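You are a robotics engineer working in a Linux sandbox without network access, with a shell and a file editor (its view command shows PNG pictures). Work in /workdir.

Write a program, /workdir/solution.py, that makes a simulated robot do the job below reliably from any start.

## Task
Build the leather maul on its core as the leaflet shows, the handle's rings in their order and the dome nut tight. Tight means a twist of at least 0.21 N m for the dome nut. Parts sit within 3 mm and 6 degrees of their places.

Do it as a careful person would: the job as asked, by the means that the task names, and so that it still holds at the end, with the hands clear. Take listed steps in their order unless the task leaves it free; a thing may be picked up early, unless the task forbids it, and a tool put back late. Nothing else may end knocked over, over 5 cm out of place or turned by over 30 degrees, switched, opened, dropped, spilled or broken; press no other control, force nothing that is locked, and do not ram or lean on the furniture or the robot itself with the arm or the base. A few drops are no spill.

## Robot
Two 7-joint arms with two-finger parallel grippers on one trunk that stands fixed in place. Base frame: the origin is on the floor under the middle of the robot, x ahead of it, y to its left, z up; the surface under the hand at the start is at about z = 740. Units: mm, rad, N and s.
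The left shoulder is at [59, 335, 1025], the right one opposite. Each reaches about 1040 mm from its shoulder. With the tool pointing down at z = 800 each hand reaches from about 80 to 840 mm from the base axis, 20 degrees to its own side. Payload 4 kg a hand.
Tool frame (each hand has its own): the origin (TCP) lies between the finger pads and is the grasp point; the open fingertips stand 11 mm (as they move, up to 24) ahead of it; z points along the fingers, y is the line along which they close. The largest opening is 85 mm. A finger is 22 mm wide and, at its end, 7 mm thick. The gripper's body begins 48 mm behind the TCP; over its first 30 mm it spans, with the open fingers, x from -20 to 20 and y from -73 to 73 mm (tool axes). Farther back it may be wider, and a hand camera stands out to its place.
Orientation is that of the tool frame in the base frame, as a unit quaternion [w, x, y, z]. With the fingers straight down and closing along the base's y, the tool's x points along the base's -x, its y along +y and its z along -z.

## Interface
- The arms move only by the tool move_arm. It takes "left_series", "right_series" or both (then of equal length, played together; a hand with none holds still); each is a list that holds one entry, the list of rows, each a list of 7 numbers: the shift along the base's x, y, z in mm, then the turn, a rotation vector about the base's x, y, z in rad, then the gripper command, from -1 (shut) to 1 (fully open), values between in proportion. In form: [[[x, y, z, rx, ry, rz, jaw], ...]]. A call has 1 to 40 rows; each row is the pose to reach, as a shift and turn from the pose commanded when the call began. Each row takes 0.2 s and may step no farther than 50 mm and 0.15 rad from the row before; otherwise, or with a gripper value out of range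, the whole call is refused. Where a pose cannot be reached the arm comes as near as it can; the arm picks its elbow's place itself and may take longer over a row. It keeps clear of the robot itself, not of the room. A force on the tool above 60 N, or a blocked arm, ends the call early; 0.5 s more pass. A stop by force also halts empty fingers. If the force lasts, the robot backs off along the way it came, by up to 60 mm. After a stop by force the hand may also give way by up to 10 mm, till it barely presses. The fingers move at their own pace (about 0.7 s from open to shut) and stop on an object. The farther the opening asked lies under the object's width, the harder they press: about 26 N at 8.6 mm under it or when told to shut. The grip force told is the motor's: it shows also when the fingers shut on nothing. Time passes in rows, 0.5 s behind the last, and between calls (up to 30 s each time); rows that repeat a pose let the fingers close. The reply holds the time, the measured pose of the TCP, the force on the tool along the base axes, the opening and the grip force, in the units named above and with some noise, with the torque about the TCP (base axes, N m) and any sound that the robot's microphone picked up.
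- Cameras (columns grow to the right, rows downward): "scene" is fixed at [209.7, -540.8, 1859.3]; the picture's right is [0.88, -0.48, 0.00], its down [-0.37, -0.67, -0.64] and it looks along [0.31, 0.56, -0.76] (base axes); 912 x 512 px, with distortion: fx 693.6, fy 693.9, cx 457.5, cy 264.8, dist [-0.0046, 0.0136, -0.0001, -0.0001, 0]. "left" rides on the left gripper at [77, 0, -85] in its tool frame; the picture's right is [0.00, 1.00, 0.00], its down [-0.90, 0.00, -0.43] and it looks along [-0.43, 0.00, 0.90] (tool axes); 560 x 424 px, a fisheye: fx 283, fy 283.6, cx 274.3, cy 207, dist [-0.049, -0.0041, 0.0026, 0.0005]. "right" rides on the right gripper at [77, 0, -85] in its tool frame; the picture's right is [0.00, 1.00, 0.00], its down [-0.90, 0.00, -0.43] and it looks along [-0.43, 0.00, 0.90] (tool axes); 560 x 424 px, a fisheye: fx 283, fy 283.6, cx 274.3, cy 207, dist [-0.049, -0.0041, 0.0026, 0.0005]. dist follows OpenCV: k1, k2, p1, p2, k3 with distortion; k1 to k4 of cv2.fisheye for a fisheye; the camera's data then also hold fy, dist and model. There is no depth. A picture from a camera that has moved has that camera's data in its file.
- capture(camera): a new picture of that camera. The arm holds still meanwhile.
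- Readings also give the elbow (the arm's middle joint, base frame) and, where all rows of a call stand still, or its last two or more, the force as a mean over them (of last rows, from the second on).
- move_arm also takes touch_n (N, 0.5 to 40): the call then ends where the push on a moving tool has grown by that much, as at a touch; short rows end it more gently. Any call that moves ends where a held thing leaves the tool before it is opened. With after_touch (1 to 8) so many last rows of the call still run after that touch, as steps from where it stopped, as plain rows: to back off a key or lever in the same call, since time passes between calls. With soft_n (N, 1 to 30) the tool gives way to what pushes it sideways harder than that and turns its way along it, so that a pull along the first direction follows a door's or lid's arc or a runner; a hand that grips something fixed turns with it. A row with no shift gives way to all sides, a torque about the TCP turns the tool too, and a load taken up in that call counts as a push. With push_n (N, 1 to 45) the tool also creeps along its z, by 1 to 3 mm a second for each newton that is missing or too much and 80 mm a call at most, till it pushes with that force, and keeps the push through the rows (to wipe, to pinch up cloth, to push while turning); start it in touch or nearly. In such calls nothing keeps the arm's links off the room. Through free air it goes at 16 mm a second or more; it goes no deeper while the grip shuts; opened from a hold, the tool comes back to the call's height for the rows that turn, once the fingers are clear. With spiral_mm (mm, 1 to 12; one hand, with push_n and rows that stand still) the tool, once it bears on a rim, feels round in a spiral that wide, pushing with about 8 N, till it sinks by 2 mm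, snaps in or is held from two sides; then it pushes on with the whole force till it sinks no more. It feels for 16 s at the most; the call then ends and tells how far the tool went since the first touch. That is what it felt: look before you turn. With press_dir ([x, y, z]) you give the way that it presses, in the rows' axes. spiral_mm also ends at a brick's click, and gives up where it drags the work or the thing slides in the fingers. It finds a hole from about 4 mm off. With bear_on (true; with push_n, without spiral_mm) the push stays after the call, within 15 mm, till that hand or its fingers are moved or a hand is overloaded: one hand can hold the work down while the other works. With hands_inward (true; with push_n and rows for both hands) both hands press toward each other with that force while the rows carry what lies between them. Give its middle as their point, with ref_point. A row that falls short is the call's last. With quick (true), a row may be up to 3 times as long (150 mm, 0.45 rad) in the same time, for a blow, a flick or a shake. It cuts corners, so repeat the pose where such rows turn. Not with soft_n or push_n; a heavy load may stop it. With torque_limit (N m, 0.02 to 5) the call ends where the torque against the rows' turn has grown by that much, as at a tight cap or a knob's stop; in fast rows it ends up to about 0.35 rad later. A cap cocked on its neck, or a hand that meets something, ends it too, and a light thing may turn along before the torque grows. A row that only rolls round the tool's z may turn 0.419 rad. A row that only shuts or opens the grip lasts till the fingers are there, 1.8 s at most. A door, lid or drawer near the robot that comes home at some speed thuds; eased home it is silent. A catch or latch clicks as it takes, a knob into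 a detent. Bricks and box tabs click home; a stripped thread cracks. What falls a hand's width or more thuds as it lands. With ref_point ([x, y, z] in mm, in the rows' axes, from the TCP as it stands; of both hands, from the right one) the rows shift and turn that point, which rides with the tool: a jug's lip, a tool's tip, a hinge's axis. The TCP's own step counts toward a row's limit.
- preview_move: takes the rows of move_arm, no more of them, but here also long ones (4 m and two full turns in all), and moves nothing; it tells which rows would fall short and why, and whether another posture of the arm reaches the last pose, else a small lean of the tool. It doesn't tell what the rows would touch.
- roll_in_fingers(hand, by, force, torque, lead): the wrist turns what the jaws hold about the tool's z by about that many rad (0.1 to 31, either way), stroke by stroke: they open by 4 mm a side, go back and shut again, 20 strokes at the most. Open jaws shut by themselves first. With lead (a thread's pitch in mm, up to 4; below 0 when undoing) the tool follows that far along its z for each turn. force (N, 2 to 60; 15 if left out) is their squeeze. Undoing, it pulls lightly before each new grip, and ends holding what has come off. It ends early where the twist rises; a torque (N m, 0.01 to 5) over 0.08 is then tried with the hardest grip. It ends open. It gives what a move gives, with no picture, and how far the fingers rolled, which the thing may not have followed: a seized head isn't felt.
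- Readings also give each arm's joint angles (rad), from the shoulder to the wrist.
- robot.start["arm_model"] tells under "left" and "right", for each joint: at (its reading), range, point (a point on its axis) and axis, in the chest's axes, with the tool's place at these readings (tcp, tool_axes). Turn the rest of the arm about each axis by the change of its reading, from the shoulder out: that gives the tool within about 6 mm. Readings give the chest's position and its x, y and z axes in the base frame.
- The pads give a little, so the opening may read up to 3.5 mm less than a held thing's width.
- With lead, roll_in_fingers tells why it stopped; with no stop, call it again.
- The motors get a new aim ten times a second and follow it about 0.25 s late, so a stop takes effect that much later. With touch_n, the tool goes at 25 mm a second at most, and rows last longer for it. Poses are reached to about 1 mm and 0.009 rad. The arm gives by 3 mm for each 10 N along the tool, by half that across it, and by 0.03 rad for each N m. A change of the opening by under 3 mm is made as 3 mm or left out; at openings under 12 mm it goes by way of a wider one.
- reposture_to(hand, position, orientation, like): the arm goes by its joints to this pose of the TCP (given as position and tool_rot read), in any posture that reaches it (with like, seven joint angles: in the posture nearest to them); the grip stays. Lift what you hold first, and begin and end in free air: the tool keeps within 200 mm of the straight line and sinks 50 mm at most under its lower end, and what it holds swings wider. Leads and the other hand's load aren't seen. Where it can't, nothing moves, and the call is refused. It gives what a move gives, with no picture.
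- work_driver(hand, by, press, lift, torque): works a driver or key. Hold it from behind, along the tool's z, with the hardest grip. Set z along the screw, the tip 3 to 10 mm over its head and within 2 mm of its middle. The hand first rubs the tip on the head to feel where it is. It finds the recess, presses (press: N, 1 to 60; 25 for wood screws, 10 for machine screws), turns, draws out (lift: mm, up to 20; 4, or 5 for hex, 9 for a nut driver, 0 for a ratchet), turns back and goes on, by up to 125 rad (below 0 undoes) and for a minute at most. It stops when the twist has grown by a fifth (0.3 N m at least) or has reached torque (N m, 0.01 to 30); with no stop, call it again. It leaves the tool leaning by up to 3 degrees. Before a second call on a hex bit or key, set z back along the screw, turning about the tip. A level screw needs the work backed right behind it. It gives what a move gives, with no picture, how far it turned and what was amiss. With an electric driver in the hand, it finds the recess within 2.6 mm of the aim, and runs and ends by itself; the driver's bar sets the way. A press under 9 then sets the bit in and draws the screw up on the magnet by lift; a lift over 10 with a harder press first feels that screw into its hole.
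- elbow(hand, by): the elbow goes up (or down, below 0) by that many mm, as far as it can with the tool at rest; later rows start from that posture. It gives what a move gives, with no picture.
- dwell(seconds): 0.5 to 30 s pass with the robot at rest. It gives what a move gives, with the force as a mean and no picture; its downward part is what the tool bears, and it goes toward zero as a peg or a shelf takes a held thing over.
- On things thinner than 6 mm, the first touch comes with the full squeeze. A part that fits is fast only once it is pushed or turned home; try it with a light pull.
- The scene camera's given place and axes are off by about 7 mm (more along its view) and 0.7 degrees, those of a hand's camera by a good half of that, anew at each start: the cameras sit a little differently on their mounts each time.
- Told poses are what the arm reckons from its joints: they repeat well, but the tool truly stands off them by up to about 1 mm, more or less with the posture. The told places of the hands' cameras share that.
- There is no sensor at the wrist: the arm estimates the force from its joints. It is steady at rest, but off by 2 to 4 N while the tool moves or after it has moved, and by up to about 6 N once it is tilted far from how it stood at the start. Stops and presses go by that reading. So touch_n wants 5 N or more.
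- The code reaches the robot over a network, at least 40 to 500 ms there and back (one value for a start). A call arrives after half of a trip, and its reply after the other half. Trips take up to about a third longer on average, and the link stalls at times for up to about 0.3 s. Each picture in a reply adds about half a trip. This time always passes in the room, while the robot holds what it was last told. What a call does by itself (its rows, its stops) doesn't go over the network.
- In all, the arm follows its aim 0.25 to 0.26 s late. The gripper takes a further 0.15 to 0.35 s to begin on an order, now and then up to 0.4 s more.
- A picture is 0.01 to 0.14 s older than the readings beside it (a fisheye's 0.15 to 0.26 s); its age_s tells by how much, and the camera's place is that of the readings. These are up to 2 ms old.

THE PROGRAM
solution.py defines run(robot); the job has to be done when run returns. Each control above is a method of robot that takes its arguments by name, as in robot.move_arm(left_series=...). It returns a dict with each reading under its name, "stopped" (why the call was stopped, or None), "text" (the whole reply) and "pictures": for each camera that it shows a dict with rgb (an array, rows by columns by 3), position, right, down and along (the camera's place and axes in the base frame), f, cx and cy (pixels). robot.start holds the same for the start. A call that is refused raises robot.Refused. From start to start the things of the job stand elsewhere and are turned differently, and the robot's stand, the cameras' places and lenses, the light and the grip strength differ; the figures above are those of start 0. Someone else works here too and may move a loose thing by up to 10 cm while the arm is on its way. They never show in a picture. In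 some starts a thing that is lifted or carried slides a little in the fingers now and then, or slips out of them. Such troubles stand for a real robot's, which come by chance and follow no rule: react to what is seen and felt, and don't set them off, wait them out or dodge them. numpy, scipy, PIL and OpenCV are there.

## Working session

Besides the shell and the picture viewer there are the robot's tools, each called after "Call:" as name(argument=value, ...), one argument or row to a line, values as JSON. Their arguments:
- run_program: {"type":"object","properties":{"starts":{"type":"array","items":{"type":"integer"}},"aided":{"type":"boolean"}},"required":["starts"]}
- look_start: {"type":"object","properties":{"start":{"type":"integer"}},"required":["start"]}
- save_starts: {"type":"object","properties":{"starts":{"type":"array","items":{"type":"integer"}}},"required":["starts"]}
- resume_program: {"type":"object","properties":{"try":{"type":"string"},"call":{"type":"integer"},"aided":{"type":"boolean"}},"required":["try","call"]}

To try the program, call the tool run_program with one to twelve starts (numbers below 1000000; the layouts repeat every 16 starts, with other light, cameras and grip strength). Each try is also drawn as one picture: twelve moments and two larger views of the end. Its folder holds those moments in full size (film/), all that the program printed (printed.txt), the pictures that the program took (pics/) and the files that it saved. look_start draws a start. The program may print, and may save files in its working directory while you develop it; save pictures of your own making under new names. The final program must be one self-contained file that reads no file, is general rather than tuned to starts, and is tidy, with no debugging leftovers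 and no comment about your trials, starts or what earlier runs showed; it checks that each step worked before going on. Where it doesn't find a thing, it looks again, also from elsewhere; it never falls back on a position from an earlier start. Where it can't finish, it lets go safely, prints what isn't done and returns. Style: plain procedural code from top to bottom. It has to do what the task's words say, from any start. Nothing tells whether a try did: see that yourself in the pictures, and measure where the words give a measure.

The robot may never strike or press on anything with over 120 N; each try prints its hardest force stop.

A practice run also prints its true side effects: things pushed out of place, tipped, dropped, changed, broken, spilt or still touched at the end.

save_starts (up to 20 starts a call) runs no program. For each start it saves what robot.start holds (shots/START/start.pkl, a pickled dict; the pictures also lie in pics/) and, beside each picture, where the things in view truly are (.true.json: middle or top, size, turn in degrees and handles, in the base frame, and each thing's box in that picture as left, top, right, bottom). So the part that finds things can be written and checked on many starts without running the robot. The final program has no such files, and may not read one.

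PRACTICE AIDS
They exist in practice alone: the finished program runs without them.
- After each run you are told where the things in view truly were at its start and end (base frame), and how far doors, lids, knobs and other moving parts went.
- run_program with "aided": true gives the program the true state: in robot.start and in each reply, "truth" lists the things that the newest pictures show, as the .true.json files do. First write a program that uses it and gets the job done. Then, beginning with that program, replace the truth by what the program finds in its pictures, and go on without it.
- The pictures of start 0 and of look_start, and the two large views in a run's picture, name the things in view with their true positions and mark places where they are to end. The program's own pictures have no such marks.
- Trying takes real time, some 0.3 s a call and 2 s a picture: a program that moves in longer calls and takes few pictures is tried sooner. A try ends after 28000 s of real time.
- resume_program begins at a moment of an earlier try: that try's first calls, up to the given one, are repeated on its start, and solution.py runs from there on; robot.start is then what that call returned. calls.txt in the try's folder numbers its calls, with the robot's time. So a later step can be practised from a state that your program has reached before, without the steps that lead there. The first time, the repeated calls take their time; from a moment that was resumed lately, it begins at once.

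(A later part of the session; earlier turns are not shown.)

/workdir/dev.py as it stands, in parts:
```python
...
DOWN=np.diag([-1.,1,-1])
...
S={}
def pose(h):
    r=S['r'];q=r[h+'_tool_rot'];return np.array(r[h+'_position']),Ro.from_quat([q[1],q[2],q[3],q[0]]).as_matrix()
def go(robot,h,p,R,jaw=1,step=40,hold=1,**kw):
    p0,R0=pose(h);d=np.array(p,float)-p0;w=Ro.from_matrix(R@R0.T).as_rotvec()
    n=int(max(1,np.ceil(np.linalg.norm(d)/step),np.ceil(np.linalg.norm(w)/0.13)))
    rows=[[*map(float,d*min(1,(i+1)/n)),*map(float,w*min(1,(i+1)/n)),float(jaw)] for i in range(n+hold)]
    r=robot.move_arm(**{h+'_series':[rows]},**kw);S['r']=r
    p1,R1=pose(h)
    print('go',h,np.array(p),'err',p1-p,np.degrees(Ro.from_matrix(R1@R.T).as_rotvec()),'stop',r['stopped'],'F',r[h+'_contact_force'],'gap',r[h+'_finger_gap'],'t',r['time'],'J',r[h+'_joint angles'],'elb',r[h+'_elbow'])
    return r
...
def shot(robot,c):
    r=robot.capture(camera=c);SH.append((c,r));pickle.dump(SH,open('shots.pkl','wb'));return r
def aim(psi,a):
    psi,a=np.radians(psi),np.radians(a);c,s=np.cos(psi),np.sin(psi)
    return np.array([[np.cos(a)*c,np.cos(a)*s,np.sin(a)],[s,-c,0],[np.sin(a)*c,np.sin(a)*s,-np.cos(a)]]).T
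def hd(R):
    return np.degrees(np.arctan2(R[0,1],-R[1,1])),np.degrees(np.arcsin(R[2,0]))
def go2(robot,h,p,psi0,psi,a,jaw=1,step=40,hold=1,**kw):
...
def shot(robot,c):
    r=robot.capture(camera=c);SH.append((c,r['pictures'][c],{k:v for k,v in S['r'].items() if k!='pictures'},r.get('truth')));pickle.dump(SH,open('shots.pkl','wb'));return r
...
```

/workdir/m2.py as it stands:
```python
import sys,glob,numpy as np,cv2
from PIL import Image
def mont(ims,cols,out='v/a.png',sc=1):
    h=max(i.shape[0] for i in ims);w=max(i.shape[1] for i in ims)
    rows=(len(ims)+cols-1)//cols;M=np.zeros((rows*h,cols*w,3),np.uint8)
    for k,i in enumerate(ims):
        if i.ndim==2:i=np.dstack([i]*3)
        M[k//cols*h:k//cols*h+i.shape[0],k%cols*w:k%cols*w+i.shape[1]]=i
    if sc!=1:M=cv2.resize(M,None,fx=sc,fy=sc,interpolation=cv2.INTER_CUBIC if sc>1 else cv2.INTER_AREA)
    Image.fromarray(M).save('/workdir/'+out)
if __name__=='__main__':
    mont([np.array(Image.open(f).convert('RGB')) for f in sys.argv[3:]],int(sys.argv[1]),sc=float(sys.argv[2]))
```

View /workdir/v/a.png

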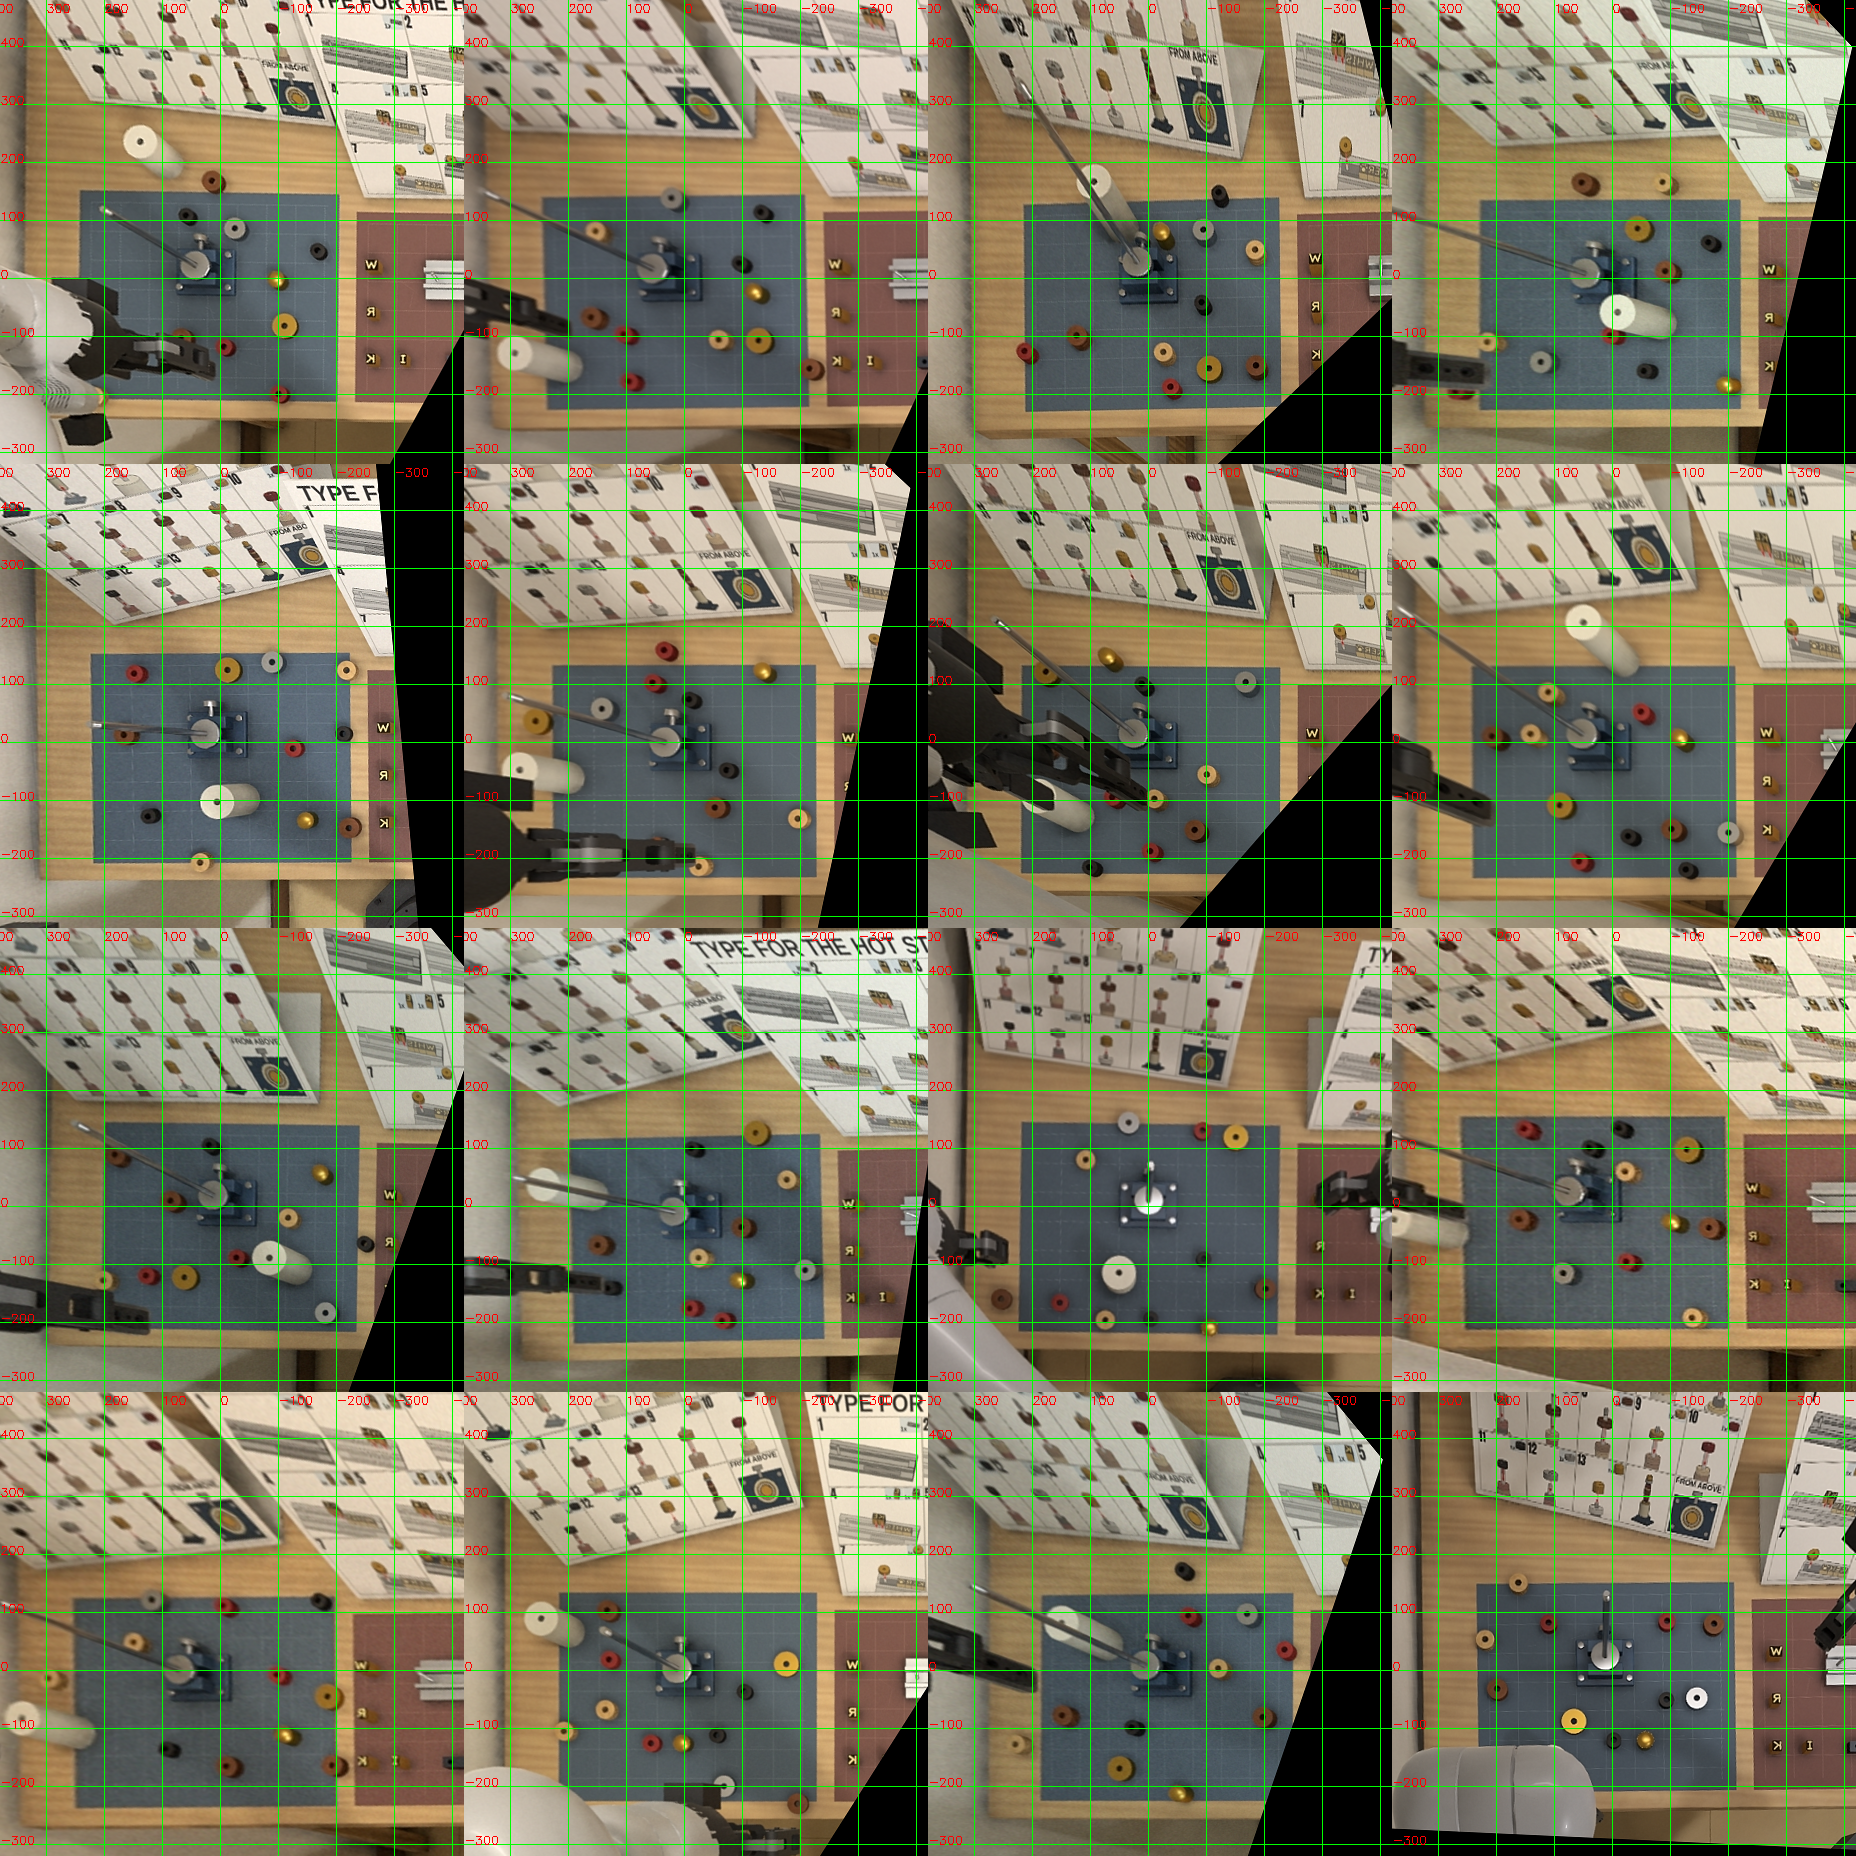

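```bash
cd /workdir; cat dev.py > solution.py; cat >> solution.py <<'E'
def tipz(gap): return 11+np.sqrt(57.15**2-(gap/2-4.9)**2)-43.0
def jaw(g): return g/42.6-1
def tcp(xy,zlow,psi,a,dia,d=5):
    R=aim(psi,a);corner=np.array([xy[0]-d*np.cos(np.radians(psi)),xy[1]-d*np.sin(np.radians(psi)),zlow])
    return corner-R@[-11,0,tipz(dia)]
def run(robot):
    S['r']=robot.start
    go(robot,'right',[400,-250,1160],DOWN)
    go2(robot,'left',[500,220,1080],180,360,0)
    core=np.array([638.2,170.1]);top=773.5;L=0;a=24
    for xy,dia,h,zl,psi in [((825.8,240.4),54,64,20,-20),((546.1,34.7),42,8,1.5,-40),((675,-22.5),26,12,1.5,-40)]:
        g=tcp(xy,740+zl,psi,a,dia)
        go2(robot,'left',[g[0],g[1],1030],L,psi,a,jaw(dia+22));L=psi
        go2(robot,'left',g+[0,0,40],L,psi,a,jaw(dia+22));shot(robot,'left')
        go2(robot,'left',g,L,psi,a,jaw(dia+22),step=5,touch_n=8)
        go2(robot,'left',g,L,psi,a,jaw(dia+22))
        go2(robot,'left',g,L,psi,a,-1,hold=3);shot(robot,'left');print(S['r']['left_finger_force'])
        t=tcp(core,966.5+zl,0,a,dia)
        go2(robot,'left',[g[0],g[1],t[2]+25],L,psi,a,-1)
        go2(robot,'left',t+[0,0,25],L,0,a,-1);L=0
        go2(robot,'left',t+[0,0,5],L,0,a,-1,step=10);shot(robot,'left')
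        go2(robot,'left',t+[0,0,5],L,0,a,-1,step=10)
        r=go2(robot,'left',t+[0,0,-12],L,0,a,-1,step=1.5,touch_n=6);shot(robot,'left')
        if r['stopped']:
            r=robot.move_arm(left_series=[[[0,0,0,0,0,0,-1]]*3],push_n=8,spiral_mm=4,press_dir=[0,0,-1]);print(r['text']);S['r']=r;t[:2]=pose('left')[0][:2]
        e=tcp(core,top+zl,0,a,dia)
        r=go2(robot,'left',[t[0],t[1],e[2]+20],L,0,a,-1,step=5,touch_n=12);shot(robot,'left')
        r=go2(robot,'left',[t[0],t[1],e[2]-3],L,0,a,-1,step=1.5,touch_n=8);print('left to go',pose('left')[0][2]-e[2]);shot(robot,'scene')
        p=pose('left')[0]
        go2(robot,'left',p,L,0,a,jaw(dia+14),hold=3);shot(robot,'left')
        go2(robot,'left',[p[0],p[1],1030],L,0,a,jaw(dia+14),step=20);top+=h
E
```

```text
(no output)
```

Call:
run_program(
  starts=[0],
  aided=true,
)

```text
start 0: the program crashed; ended at 30 s after 19 calls; force stops 0; side effects: maul head is still touched; picture: runs/005_start0/film.png
truly, at the start (base frame, mm): nylon maul head middle [826.0, 240.0, 772.0], turned -132.0 degrees; brass guard middle [546.0, 33.0, 744.0], turned 29.0 degrees; black leather ring middle [675.0, -23.0, 746.0], turned -68.0 degrees; red leather ring middle [508.0, 134.0, 746.0], turned 125.0 degrees; beige leather ring middle [420.0, 353.0, 746.0], turned -65.0 degrees; brown leather ring middle [521.0, 207.0, 746.0], turned -165.0 degrees; brown leather ring middle [792.0, 157.0, 746.0], turned 58.0 degrees; beige leather ring middle [536.0, 370.0, 746.0], turned 82.0 degrees; red leather ring middle [428.0, 40.0, 746.0], turned 102.0 degrees; black leather ring middle [732.0, 201.0, 746.0], turned 27.0 degrees; steel pommel middle [711.0, 117.0, 746.0], turned -19.0 degrees; dome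 nut middle [623.0, 45.0, 751.0], turned 148.0 degrees; brass k type middle [488.0, -120.0, 751.0], turned -90.0 degrees; brass i type middle [488.0, -175.0, 751.0], turned -90.0 degrees
truly, at the end (base frame, mm): nylon maul head middle [639.0, 170.0, 987.0], turned -108.0 degrees; brass guard middle [546.0, 33.0, 744.0], turned 29.0 degrees; black leather ring middle [675.0, -23.0, 746.0], turned -68.0 degrees; red leather ring middle [508.0, 134.0, 746.0], turned 125.0 degrees; beige leather ring middle [420.0, 353.0, 746.0], turned -65.0 degrees; brown leather ring middle [521.0, 207.0, 746.0], turned -165.0 degrees; brown leather ring middle [792.0, 157.0, 746.0], turned 58.0 degrees; beige leather ring middle [536.0, 370.0, 746.0], turned 82.0 degrees; red leather ring middle [428.0, 40.0, 746.0], turned 102.0 degrees; black leather ring middle [732.0, 201.0, 746.0], turned 27.0 degrees; steel pommel middle [711.0, 117.0, 746.0], turned -19.0 degrees; dome nut middle [623.0, 45.0, 751.0], turned 148.0 degrees; brass w type middle [648.0, -120.0, 751.0], turned -90.0 degrees; brass r type middle [568.0, -120.0, 751.0], turned -90.0 degrees; maul leaflet middle [1007.0, 152.0, 873.0], turned -95.0 degrees; brass k type middle [488.0, -120.0, 751.0], turned -90.0 degrees
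47 -0.29] stop None F [-0.5, -0.5, 0.6] gap 76.4 t 16.2 J [0.038, 1.084, -0.065, 1.011, -0.112, 0.642, 0.374] elb [432.0, 321.0, 1222.0]
go left [822.63 241.55 783.39] -20 24 err [-0.13  0.25 -0.19] [ 0.12 -0.06  0.01] stop None F [0.1, 0.2, 0.9] gap 53.6 t 18.1 J [0.049, 1.087, -0.052, 1.002, -0.108, 0.651, 0.36] elb [431.9, 318.1, 1221.1]
25.9
go left [ 822.63  241.55 1034.89] -20 24 err [ 0.07 -0.55  0.01] [0.14 0.05 0.  ] stop None F [0.0, -0.3, -1.0] gap 53.6 t 20.5 J [0.072, 0.916, 0.002, 0.536, -0.115, 1.286, 0.29] elb [392.8, 312.0, 1281.1]
go left [ 634.83  170.1  1034.89] 0 24 err [-0.33  0.1  -0.29] [0.11 0.35 0.02] stop None F [-0.1, -0.2, -0.6] gap 52.8 t 22.5 J [0.457, 0.431, 0.182, 1.431, 0.061, 0.89, -0.337] elb [221.0, 257.0, 1406.9]
go left [ 634.83  170.1  1014.89] 0 24 err [0.57 0.4  0.01] [-0.25 -0.24  0.06] stop None F [0.0, 0.2, 0.2] gap 52.8 t 23.8 J [0.456, 0.442, 0.18, 1.484, 0.063, 0.819, -0.342] elb [224.8, 255.2, 1405.0]
go left [ 634.83  170.1  1014.89] 0 24 err [-0.23 -0.3  -0.09] [0.11 0.35 0.02] stop None F [-0.1, 0.3, 0.5] gap 52.8 t 24.9 J [0.459, 0.447, 0.182, 1.473, 0.063, 0.833, -0.344] elb [226.2, 254.1, 1404.0]
go left [634.83 170.1  997.89] 0 24 err [0.47 0.2  0.61] [-0.22 -0.24 -0.05] stop None F [-1.4, 0.5, 0.3] gap 52.8 t 28.2 J [0.457, 0.457, 0.18, 1.515, 0.063, 0.773, -0.347] elb [229.8, 252.9, 1402.0]
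go left [634.83 170.1  836.89] 0 24 err [  0.77  -0.1  160.31] [ 0.36 -0.24 -0.04] stop stopped in row 4 (left hand): the force on the tool changed by as much as was asked; the commanded pose now lies on the row's line, as far along as the tool got F [0.9, 0.3, 0.6] gap 52.8 t 29.7 J [0.464, 0.461, 0.185, 1.515, 0.073, 0.773, -0.356] elb [230.0, 251.2, 1400.8]
Traceback (most recent call last):
  File "solution.py", line 69, in run
    r=go2(robot,'left',[t[0],t[1],e[2]-3],L,0,a,-1,step=1.5,touch_n=8);print('left to go',pose('left')[0][2]-e[2]);shot(robot,'scene')
  File "solution.py", line 34, in go2
    r=robot.move_arm(**{h+'_series':[rows]},**kw);S['r']=r
Refused: the rows must be a list of 1 to 40 entries
```

```bash
cd /workdir; cut -c1-330 runs/005_start0/printed.txt | head -9; python3 -c "
from m2 import *
import pickle
s=pickle.load(open('runs/005_start0/shots.pkl','rb'))
mont([x[1]['rgb'] for x in s],3)
for x in s: print(x[3][0], x[2]['left_position'])
"
```

```text
go right [ 400 -250 1160] err [-0.5 -0.5  0. ] [0. 0. 0.] stop None F [-1.9, -0.1, -0.5] gap 85.2 t 2.0 J [0.391, 0.08, 0.183, 1.412, -0.014, 1.651, 2.932] elb [94.0, -322.1, 1444.1]
go left [ 500  220 1080] 360 0 err [-0.4 -0.1 -0.1] [-0.11  0.    0.  ] stop None F [0.8, 0.7, -0.9] gap 85.2 t 7.6 J [0.298, 0.339, 0.084, 1.335, -0.03, 1.47, -0.216] elb [196.0, 294.1, 1421.0]
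go left [ 822.63  241.55 1030.  ] -20 24 err [-0.03  0.35 -0.8 ] [0.01 0.1  0.11] stop None F [0.8, -0.3, 1.1] gap 76.4 t 10.3 J [0.063, 0.916, -0.017, 0.557, -0.101, 1.267, 0.286] elb [393.0, 313.9, 1281.2]
go left [822.63 241.55 823.39] -20 24 err [ 0.07 -0.25  0.51] [0.01 0.1  0.11] stop None F [-0.2, -0.9, -0.2] gap 76.4 t 12.4 J [0.051, 1.037, -0.047, 0.972, -0.108, 0.735, 0.347] elb [421.9, 317.0, 1240.1]
go left [822.63 241.55 783.39] -20 24 err [0.47 0.05 0.21] [0.01 0.1  0.11] stop None F [0.2, -0.1, 0.9] gap 76.4 t 15.2 J [0.047, 1.089, -0.054, 0.993, -0.11, 0.66, 0.36] elb [433.0, 318.0, 1220.0]
go left [822.63 241.55 783.39] -20 24 err [-0.53  0.15  0.61] [-0.25 -0.47 -0.29] stop None F [-0.5, -0.5, 0.6] gap 76.4 t 16.2 J [0.038, 1.084, -0.065, 1.011, -0.112, 0.642, 0.374] elb [432.0, 321.0, 1222.0]
go left [822.63 241.55 783.39] -20 24 err [-0.13  0.25 -0.19] [ 0.12 -0.06  0.01] stop None F [0.1, 0.2, 0.9] gap 53.6 t 18.1 J [0.049, 1.087, -0.052, 1.002, -0.108, 0.651, 0.36] elb [431.9, 318.1, 1221.1]
25.9
go left [ 822.63  241.55 1034.89] -20 24 err [ 0.07 -0.55  0.01] [0.14 0.05 0.  ] stop None F [0.0, -0.3, -1.0] gap 53.6 t 20.5 J [0.072, 0.916, 0.002, 0.536, -0.115, 1.286, 0.29] elb [392.8, 312.0, 1281.1]
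{'name': 'nylon maul head', 'centre': [826.0, 240.0, 772.0], 'size': [54.0, 54.0, 64.0], 'yaw': -132.0, 'tilt': 0, 'foot_top_z': [740.0, 804.0]} [822.7, 241.3, 823.9]
{'name': 'nylon maul head', 'centre': [826.0, 241.0, 772.0], 'size': [54.0, 54.0, 64.0], 'yaw': -132.0, 'tilt': 0, 'foot_top_z': [740.0, 804.0]} [822.5, 241.8, 783.2]
{'name': 'nylon maul head', 'centre': [639.0, 170.0, 1004.0], 'size': [54.0, 54.0, 64.0], 'yaw': -109.0, 'tilt': 1, 'foot_top_z': [971.0, 1036.0]} [635.4, 170.5, 1014.9]
{'name': 'nylon maul head', 'centre': [639.0, 170.0, 987.0], 'size': [54.0, 54.0, 64.0], 'yaw': -109.0, 'tilt': 1, 'foot_top_z': [955.0, 1020.0]} [635.3, 170.3, 998.5]
{'name': 'nylon maul head', 'centre': [639.0, 170.0, 986.0], 'size': [54.0, 54.0, 64.0], 'yaw': -108.0, 'tilt': 1, 'foot_top_z': [954.0, 1019.0]} [635.6, 170.0, 997.2]
```

View /workdir/v/a.png

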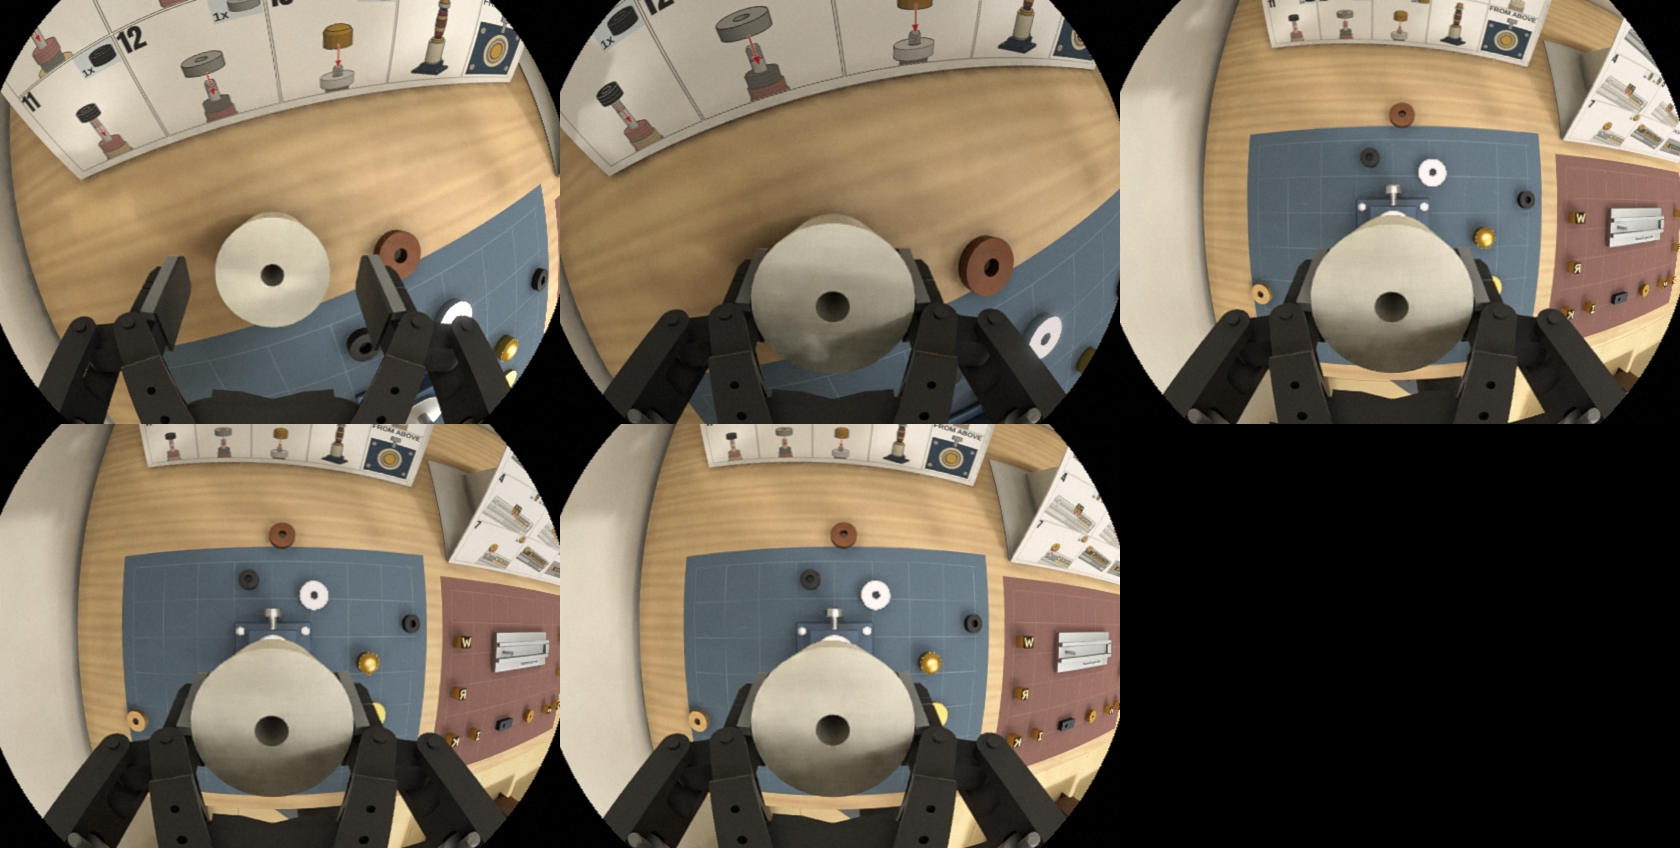

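```bash
cd /workdir; cat >> dev.py <<'E'
def tipz(gap): return 11+np.sqrt(57.15**2-(gap/2-4.9)**2)-43.0
def jaw(g): return g/42.6-1
def tcp(xy,zlow,psi,a,dia,d=5):
    R=aim(psi,a);corner=np.array([xy[0]-d*np.cos(np.radians(psi)),xy[1]-d*np.sin(np.radians(psi)),zlow])
    return corner-R@[-11,0,tipz(dia)]
C={}
def mv(robot,p,psi,a,jw,step=40,hold=1,h='left',quiet=False,**kw):
    """tracks the commanded pose"""
    p=np.array(p,float)
    while True:
        if h not in C:
            p0,R0=pose(h);ps,a0=hd(R0);C[h]=(p0,ps+360*round((C.get('psi',180)-ps)/360),a0)
        p0,ps,a0=C[h];R0=aim(ps,a0);d=p-p0
        n=int(max(1,np.ceil(np.linalg.norm(d)/step),np.ceil(np.hypot(psi-ps,a-a0)/7.5)))
        ts=[min(1,(i+1)/n) for i in range(n+hold)][:40]
        rows=[[*map(float,d*t),*map(float,Ro.from_matrix(aim(ps+(psi-ps)*t,a0+(a-a0)*t)@R0.T).as_rotvec()),float(jw)] for t in ts]
        r=robot.move_arm(**{h+'_series':[rows]},**kw);S['r']=r;t=ts[-1]
        C[h]=(p0+d*t,ps+(psi-ps)*t,a0+(a-a0)*t);C['psi']=C[h][1]
        if r['stopped']:
            q=pose(h)[0];u=d/np.linalg.norm(d);C[h]=(p0+u*((q-p0)@u),psi,a)
        if r['stopped'] or t==1: break
    p1,R1=pose(h)
    if not quiet: print('mv',p,psi,a,'err',p1-p,np.degrees(Ro.from_matrix(R1@aim(psi,a).T).as_rotvec()),'stop',(r['stopped'] or '')[:60],'F',r[h+'_contact_force'],'gap',r[h+'_finger_gap'],'t',r['time'])
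    return r
E
cat dev.py > solution.py; cat >> solution.py <<'E'
def run(robot):
    S['r']=robot.start
    go(robot,'right',[400,-250,1160],DOWN)
    mv(robot,[500,220,1080],360,0,1);C['left']=(C['left'][0],0,0)
    core=np.array([638.2,170.1]);top=773.5;a=24
    for xy,dia,h,zl,psi in [((521.4,207.6),35,12,1.5,0)]:
        g=tcp(xy,740+zl,psi,a,dia)
        mv(robot,[g[0],g[1],1030],psi,a,jaw(dia+22))
        mv(robot,g+[0,0,40],psi,a,jaw(dia+22));shot(robot,'left')
        mv(robot,g,psi,a,jaw(dia+22),step=5,touch_n=8)
        mv(robot,g,psi,a,-1,hold=3);shot(robot,'left');print(S['r']['left_finger_force'])
        t=tcp(core,966.5+zl,0,a,dia)
        mv(robot,[g[0],g[1],t[2]+25],psi,a,-1)
        mv(robot,t+[0,0,25],0,a,-1);shot(robot,'left')
        for o in [(0,0),(0.5,0),(-0.5,0),(1,0),(-1,0),(1.5,0),(-1.5,0),(2.2,0),(-2.2,0),(0,0.5),(0,-0.5),(0,1),(0,-1),(0,1.5),(0,-1.5),(0,2.2),(0,-2.2)]:
            mv(robot,t+[*o,25],0,a,-1,quiet=True)
            mv(robot,t+[*o,4],0,a,-1,step=10,quiet=True);p=pose('left')[0]
            r=mv(robot,t+[*o,-24],0,a,-1,step=1.5,touch_n=7,quiet=True);q=pose('left')[0]
            rr=shot(robot,'left');tr=[x for x in rr['truth'] if 'brown' in x['name'] and x['centre'][2]>800]
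            print(o,'before',p-t,'after',q-t,bool(r['stopped']),r['left_contact_force'],[(x['centre'],x['tilt']) for x in tr])
            mv(robot,t+[*o,25],0,a,-1,step=10,quiet=True)
E
```

```text
(no output)
```

Call:
run_program(
  starts=[0],
  aided=true,
)

```text
start 0: the program ran to its end; ended at 148 s after 96 calls; force stops 0; side effects: maul ring is still touched; picture: runs/006_start0/film.png
truly, at the start (base frame, mm): nylon maul head middle [826.0, 240.0, 772.0], turned -132.0 degrees; brass guard middle [546.0, 33.0, 744.0], turned 29.0 degrees; black leather ring middle [675.0, -23.0, 746.0], turned -68.0 degrees; red leather ring middle [508.0, 134.0, 746.0], turned 125.0 degrees; beige leather ring middle [420.0, 353.0, 746.0], turned -65.0 degrees; brown leather ring middle [521.0, 207.0, 746.0], turned -165.0 degrees; brown leather ring middle [792.0, 157.0, 746.0], turned 58.0 degrees; beige leather ring middle [536.0, 370.0, 746.0], turned 82.0 degrees; red leather ring middle [428.0, 40.0, 746.0], turned 102.0 degrees; black leather ring middle [732.0, 201.0, 746.0], turned 27.0 degrees; steel pommel middle [711.0, 117.0, 746.0], turned -19.0 degrees; dome nut middle [623.0, 45.0, 751.0], turned 148.0 degrees; brass k type middle [488.0, -120.0, 751.0], turned -90.0 degrees; brass i type middle [488.0, -175.0, 751.0], turned -90.0 degrees
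truly, at the end (base frame, mm): nylon maul head middle [826.0, 240.0, 772.0], turned -132.0 degrees; brass guard middle [546.0, 33.0, 744.0], turned 29.0 degrees; black leather ring middle [675.0, -23.0, 746.0], turned -68.0 degrees; red leather ring middle [508.0, 134.0, 746.0], turned 125.0 degrees; beige leather ring middle [420.0, 353.0, 746.0], turned -65.0 degrees; brown leather ring middle [638.0, 167.0, 998.0], turned -165.0 degrees; brown leather ring middle [792.0, 157.0, 746.0], turned 58.0 degrees; beige leather ring middle [536.0, 370.0, 746.0], turned 82.0 degrees; red leather ring middle [428.0, 40.0, 746.0], turned 102.0 degrees; black leather ring middle [732.0, 201.0, 746.0], turned 27.0 degrees; steel pommel middle [711.0, 117.0, 746.0], turned -19.0 degrees; dome nut middle [623.0, 45.0, 751.0], turned 148.0 degrees; brass w type middle [648.0, -120.0, 751.0], turned -90.0 degrees; brass r type middle [568.0, -120.0, 751.0], turned -90.0 degrees; maul leaflet middle [1007.0, 152.0, 873.0], turned -95.0 degrees; brass k type middle [488.0, -120.0, 751.0], turned -90.0 degrees
    0.33] [-0.05 -0.01  0.22] stop  F [-0.2, -0.5, 1.3] gap 57.2 t 11.2
mv [516.79 207.6  767.67] 0 24 err [-0.29  0.2  -0.27] [ 0.04 -0.01  0.36] stop  F [0.3, -1.0, 0.2] gap 57.2 t 13.8
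mv [516.79 207.6  767.67] 0 24 err [-0.19  0.1  -0.17] [ 0.02 -0.01 -0.11] stop  F [-0.1, -0.4, 0.9] gap 33.6 t 15.6
25.7
mv [ 516.79  207.6  1019.17] 0 24 err [-0.39  0.4   0.43] [ 0.02 -0.01 -0.11] stop  F [-1.6, 0.5, -0.3] gap 33.6 t 18.0
mv [ 633.59  170.1  1019.17] 0 24 err [-0.19  0.   -0.27] [ 0.02 -0.01 -0.11] stop  F [0.1, -0.9, -1.0] gap 33.6 t 19.6
(0, 0) before [-0.39 -0.1   3.83] after [ -0.39  -0.1  -24.37] False [0.6, -1.2, 0.0] [([638.0, 170.0, 949.0], 0)]
(0.5, 0) before [ 0.41 -0.4   3.73] after [  0.11  -0.4  -12.27] True [-0.1, -0.8, 2.0] [([638.0, 170.0, 961.0], 0)]
(-0.5, 0) before [-0.89  0.3   4.13] after [ -0.89  -0.1  -23.77] False [0.2, -0.8, 1.6] [([638.0, 170.0, 949.0], 0)]
(1, 0) before [1.21 0.   4.93] after [ 0.51 -0.1  -0.87] True [-0.8, -1.1, -0.7] [([639.0, 170.0, 972.0], 0)]
(-1, 0) before [-1.09  0.    4.53] after [ -1.09  -0.1  -23.77] False [0.7, -0.2, 1.0] [([637.0, 170.0, 949.0], 0)]
(1.5, 0) before [ 1.21 -0.2   4.73] after [ 1.11 -0.2   0.03] True [-0.8, -0.2, 0.2] [([639.0, 170.0, 973.0], 0)]
(-1.5, 0) before [-1.79 -0.1   4.23] after [ -0.99   0.1  -11.47] True [1.5, -0.9, 2.7] [([637.0, 170.0, 961.0], 0)]
(2.2, 0) before [2.51 0.3  3.73] after [2.41 0.   0.33] True [0.0, -1.1, 2.0] [([641.0, 170.0, 973.0], 0)]
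(-2.2, 0) before [-2.89  0.3   3.43] after [ -1.19   0.1  -12.37] True [1.1, -1.0, 0.0] [([637.0, 170.0, 961.0], 0)]
(0, 0.5) before [0.01 0.7  4.23] after [  0.11   0.1  -12.37] True [-0.6, -0.9, 0.8] [([639.0, 170.0, 961.0], 0)]
(0, -0.5) before [ 0.01 -0.7   5.03] after [ -0.29  -0.8  -11.67] True [-0.8, -0.1, 1.1] [([638.0, 169.0, 961.0], 0)]
(0, 1) before [-0.49  0.7   3.63] after [ -0.29   0.6  -24.77] False [1.4, -0.9, 1.3] [([638.0, 171.0, 948.0], 0)]
(0, -1) before [ 0.21 -0.9   3.73] after [ 0.01 -0.6  -0.77] True [-0.3, 2.0, 2.0] [([638.0, 169.0, 972.0], 0)]
(0, 1.5) before [0.11 1.4  4.23] after [ -0.19   0.9  -11.57] True [-1.1, -1.1, 1.6] [([638.0, 171.0, 961.0], 0)]
(0, -1.5) before [-0.49 -1.4   3.83] after [ -0.19  -0.9  -11.47] True [0.2, 0.0, 2.3] [([638.0, 169.0, 961.0], 0)]
(0, 2.2) before [-0.39  2.1   3.23] after [-0.39  2.1   0.23] True [-0.1, -0.5, -0.2] [([638.0, 172.0, 973.0], 0)]
(0, -2.2) before [-0.19 -2.8   4.03] after [ 0.11 -2.7   0.33] True [-0.8, -1.3, 2.1] [([638.0, 167.0, 973.0], 0)]
```

```bash
cd /workdir; cat dev.py > solution.py; cat >> solution.py <<'E'
def brief(r):
    return ' | '.join(l for l in r['text'].split('\n') if not l.startswith(('right','chest','left_joint','left_elbow','left_tool','left joints')))
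def tru(robot,name):
    return [(x['centre'],x['tilt']) for x in shot(robot,'left')['truth'] if name in x['name'] and abs(x['centre'][0]-638)<20 and abs(x['centre'][1]-170)<20]
def run(robot):
    S['r']=robot.start
    go(robot,'right',[400,-250,1160],DOWN)
    mv(robot,[500,220,1080],360,0,1);C['left']=(C['left'][0],0,0)
    core=np.array([637.7,170.2]);top=773.5;a=24
    for name,xy,dia,h,zl,psi,offs in [('head',(825.8,240.4),54,64,42,-20,[(2.5,0),(0,1),(-1,0)]),('guard',(546.1,34.7),42,8,1.5,-40,[(2.5,0),(0,1)]),('black',(675,-22.5),26,12,1.5,-40,[(-2.5,0),(0,2.5),(1,0)])]:
        g=tcp(xy,740+zl,psi,a,dia)
        mv(robot,[g[0],g[1],1030],psi,a,jaw(dia+22),quiet=True)
        mv(robot,g+[0,0,40],psi,a,jaw(dia+22),quiet=True);shot(robot,'left')
        mv(robot,g,psi,a,jaw(dia+22),step=5,touch_n=8)
        mv(robot,g,psi,a,-1,hold=3);shot(robot,'left')
        t=tcp(core,966.5+zl,0,a,dia)
        mv(robot,[g[0],g[1],t[2]+25],psi,a,-1,quiet=True)
        mv(robot,t+[0,0,25],0,a,-1);print(tru(robot,name))
        for o in offs:
            p=pose('left')[0];mv(robot,[p[0],p[1],t[2]+15],0,a,-1,step=10,quiet=True)
            mv(robot,t+[*o,15],0,a,-1,quiet=True)
            mv(robot,t+[*o,4],0,a,-1,step=10,quiet=True);p=pose('left')[0]
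            r=mv(robot,t+[*o,-24],0,a,-1,step=1.5,touch_n=7,quiet=True);q=pose('left')[0]
            print(name,o,'after',q-t,bool(r['stopped']),r['time'],tru(robot,name))
            for k in range(3):
                if pose('left')[0][2]<t[2]-18: break
                r=robot.move_arm(left_series=[[[0,0,0,0,0,0,-1]]*2],push_n=8,spiral_mm=4,press_dir=[0,0,-1]);S['r']=r;C.pop('left',0)
                print('  spiral',pose('left')[0]-t,brief(r),tru(robot,name))
        p=pose('left')[0]
        e=tcp(core,top+zl,0,a,dia)
        r=mv(robot,[p[0],p[1],e[2]+15],0,a,-1,step=5,touch_n=12)
        r=mv(robot,[p[0],p[1],e[2]-3],0,a,-1,step=1.5,touch_n=8);print('left to go',pose('left')[0][2]-e[2],tru(robot,name));shot(robot,'scene')
        p=pose('left')[0]
        mv(robot,p,0,a,jaw(dia+14),hold=3);print(tru(robot,name))
        mv(robot,[p[0],p[1],1030],0,a,jaw(dia+14),step=20);top+=h
E
```

```text
(no output)
```

Call:
run_program(
  starts=[0],
  aided=true,
)

```text
start 0: the program ran to its end; ended at 212 s after 104 calls; force stops 0; side effects: none; picture: runs/007_start0/film.png
truly, at the start (base frame, mm): nylon maul head middle [826.0, 240.0, 772.0], turned -132.0 degrees; brass guard middle [546.0, 33.0, 744.0], turned 29.0 degrees; black leather ring middle [675.0, -23.0, 746.0], turned -68.0 degrees; red leather ring middle [508.0, 134.0, 746.0], turned 125.0 degrees; beige leather ring middle [420.0, 353.0, 746.0], turned -65.0 degrees; brown leather ring middle [521.0, 207.0, 746.0], turned -165.0 degrees; brown leather ring middle [792.0, 157.0, 746.0], turned 58.0 degrees; beige leather ring middle [536.0, 370.0, 746.0], turned 82.0 degrees; red leather ring middle [428.0, 40.0, 746.0], turned 102.0 degrees; black leather ring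 middle [732.0, 201.0, 746.0], turned 27.0 degrees; steel pommel middle [711.0, 117.0, 746.0], turned -19.0 degrees; dome nut middle [623.0, 45.0, 751.0], turned 148.0 degrees; brass k type middle [488.0, -120.0, 751.0], turned -90.0 degrees; brass i type middle [488.0, -175.0, 751.0], turned -90.0 degrees
truly, at the end (base frame, mm): nylon maul head middle [638.0, 170.0, 806.0], turned -106.0 degrees; brass guard middle [638.0, 170.0, 842.0], turned 74.0 degrees; black leather ring middle [638.0, 170.0, 852.0], turned -14.0 degrees; red leather ring middle [508.0, 134.0, 746.0], turned 125.0 degrees; beige leather ring middle [420.0, 353.0, 746.0], turned -65.0 degrees; brown leather ring middle [521.0, 207.0, 746.0], turned -165.0 degrees; brown leather ring middle [792.0, 157.0, 746.0], turned 58.0 degrees; beige leather ring middle [536.0, 370.0, 746.0], turned 82.0 degrees; red leather ring middle [428.0, 40.0, 746.0], turned 102.0 degrees; black leather ring middle [732.0, 201.0, 746.0], turned 27.0 degrees; steel pommel middle [711.0, 117.0, 746.0], turned -19.0 degrees; dome nut middle [623.0, 45.0, 751.0], turned 148.0 degrees; brass w type middle [648.0, -120.0, 751.0], turned -90.0 degrees; brass r type middle [568.0, -120.0, 751.0], turned -90.0 degrees; maul leaflet middle [1007.0, 152.0, 873.0], turned -95.0 degrees; end stop middle [488.0, -268.0, 747.0], turned -90.0 degrees
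8] | left_contact_force: [-0.4, -0.3, 1.2] | left_mean force: [0.04, -0.39, 3.54] | left_moment: [0.11, 0.07, 0.0] | left_finger_gap: 26.0 | left_finger_force: 25.8 | the left tool went since the first touch: [1.2, 0.6, -80.3] [([638.0, 170.0, 881.0], 1)]
black (0, 2.5) after [0.15 2.6  0.18] True 158.4 [([639.0, 172.0, 973.0], 0)]
  spiral [ -0.65   1.1  -80.02] time: 168.4 | left_position: [632.1, 171.3, 914.9] | left_contact_force: [0.6, 0.0, 2.1] | left_mean force: [0.35, -0.75, 2.62] | left_moment: [0.18, 0.15, 0.0] | left_finger_gap: 26.0 | left_finger_force: 25.9 | the left tool went since the first touch: [-1.2, -1.4, -80.1] [([638.0, 170.0, 893.0], 2)]
black (1, 0) after [ 1.35  0.1  -0.52] True 175.8 [([641.0, 170.0, 973.0], 5)]
  spiral [-0.45  0.5  -9.32] time: 179.2 | left_position: [632.3, 170.7, 985.6] | left_contact_force: [0.5, -0.9, 1.4] | left_mean force: [-2.21, -0.14, 5.79] | left_moment: [0.17, 0.08, 0.18] | left_finger_gap: 25.6 | left_finger_force: 25.6 | the left tool went since the first touch: [-1.6, 0.6, -8.6] | stopped in row 2 (left hand): it sank and bears again, or is held from two sides; the commanded pose is now the measured one [([639.0, 170.0, 965.0], 15)]
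  spiral [ -1.35   1.1  -15.92] time: 189.5 | left_position: [631.4, 171.3, 979.0] | left_contact_force: [1.4, -0.7, -1.3] | left_mean force: [-0.71, -0.28, 8.96] | left_moment: [0.18, 0.17, 0.04] | left_finger_gap: 25.2 | left_finger_force: 25.9 | the left tool went since the first touch: [-0.9, 0.6, -6.6] | stopped in row 2 (left hand): it sank and bears again, or is held from two sides; the commanded pose is now the measured one [([638.0, 170.0, 958.0], 6)]
  spiral [ -1.15   0.9  -95.32] time: 202.3 | left_position: [631.6, 171.1, 899.6] | left_contact_force: [-0.7, -0.6, 1.4] | left_mean force: [-0.69, -1.25, 2.24] | left_moment: [-0.02, 0.01, -0.1] | left_finger_gap: 25.2 | left_finger_force: 26.0 [([638.0, 170.0, 879.0], 6)]
mv [631.6  171.1  888.92] 0 24 err [ 0.4  -0.1   2.28] [-2.27 -0.24  0.22] stop  F [-2.4, 0.5, 6.3] gap 25.2 t 203.9
mv [631.6  171.1  870.92] 0 24 err [0.3  0.   3.38] [-2.36 -0.37  0.08] stop  F [-2.5, -0.2, 7.7] gap 25.2 t 207.1
left to go 0.3772784225665191 [([638.0, 170.0, 853.0], 6)]
mv [631.9 171.1 874.3] 0 24 err [ 0.5  0.8 -0.1] [-2.14  0.1   0.13] stop  F [0.0, -0.2, -0.4] gap 40.4 t 209.0
[([638.0, 170.0, 852.0], 0)]
mv [ 631.9  171.1 1030. ] 0 24 err [-0.1  0.2  0.3] [-2.14  0.1   0.13] stop  F [-0.5, 0.5, -0.4] gap 40.4 t 211.6
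```

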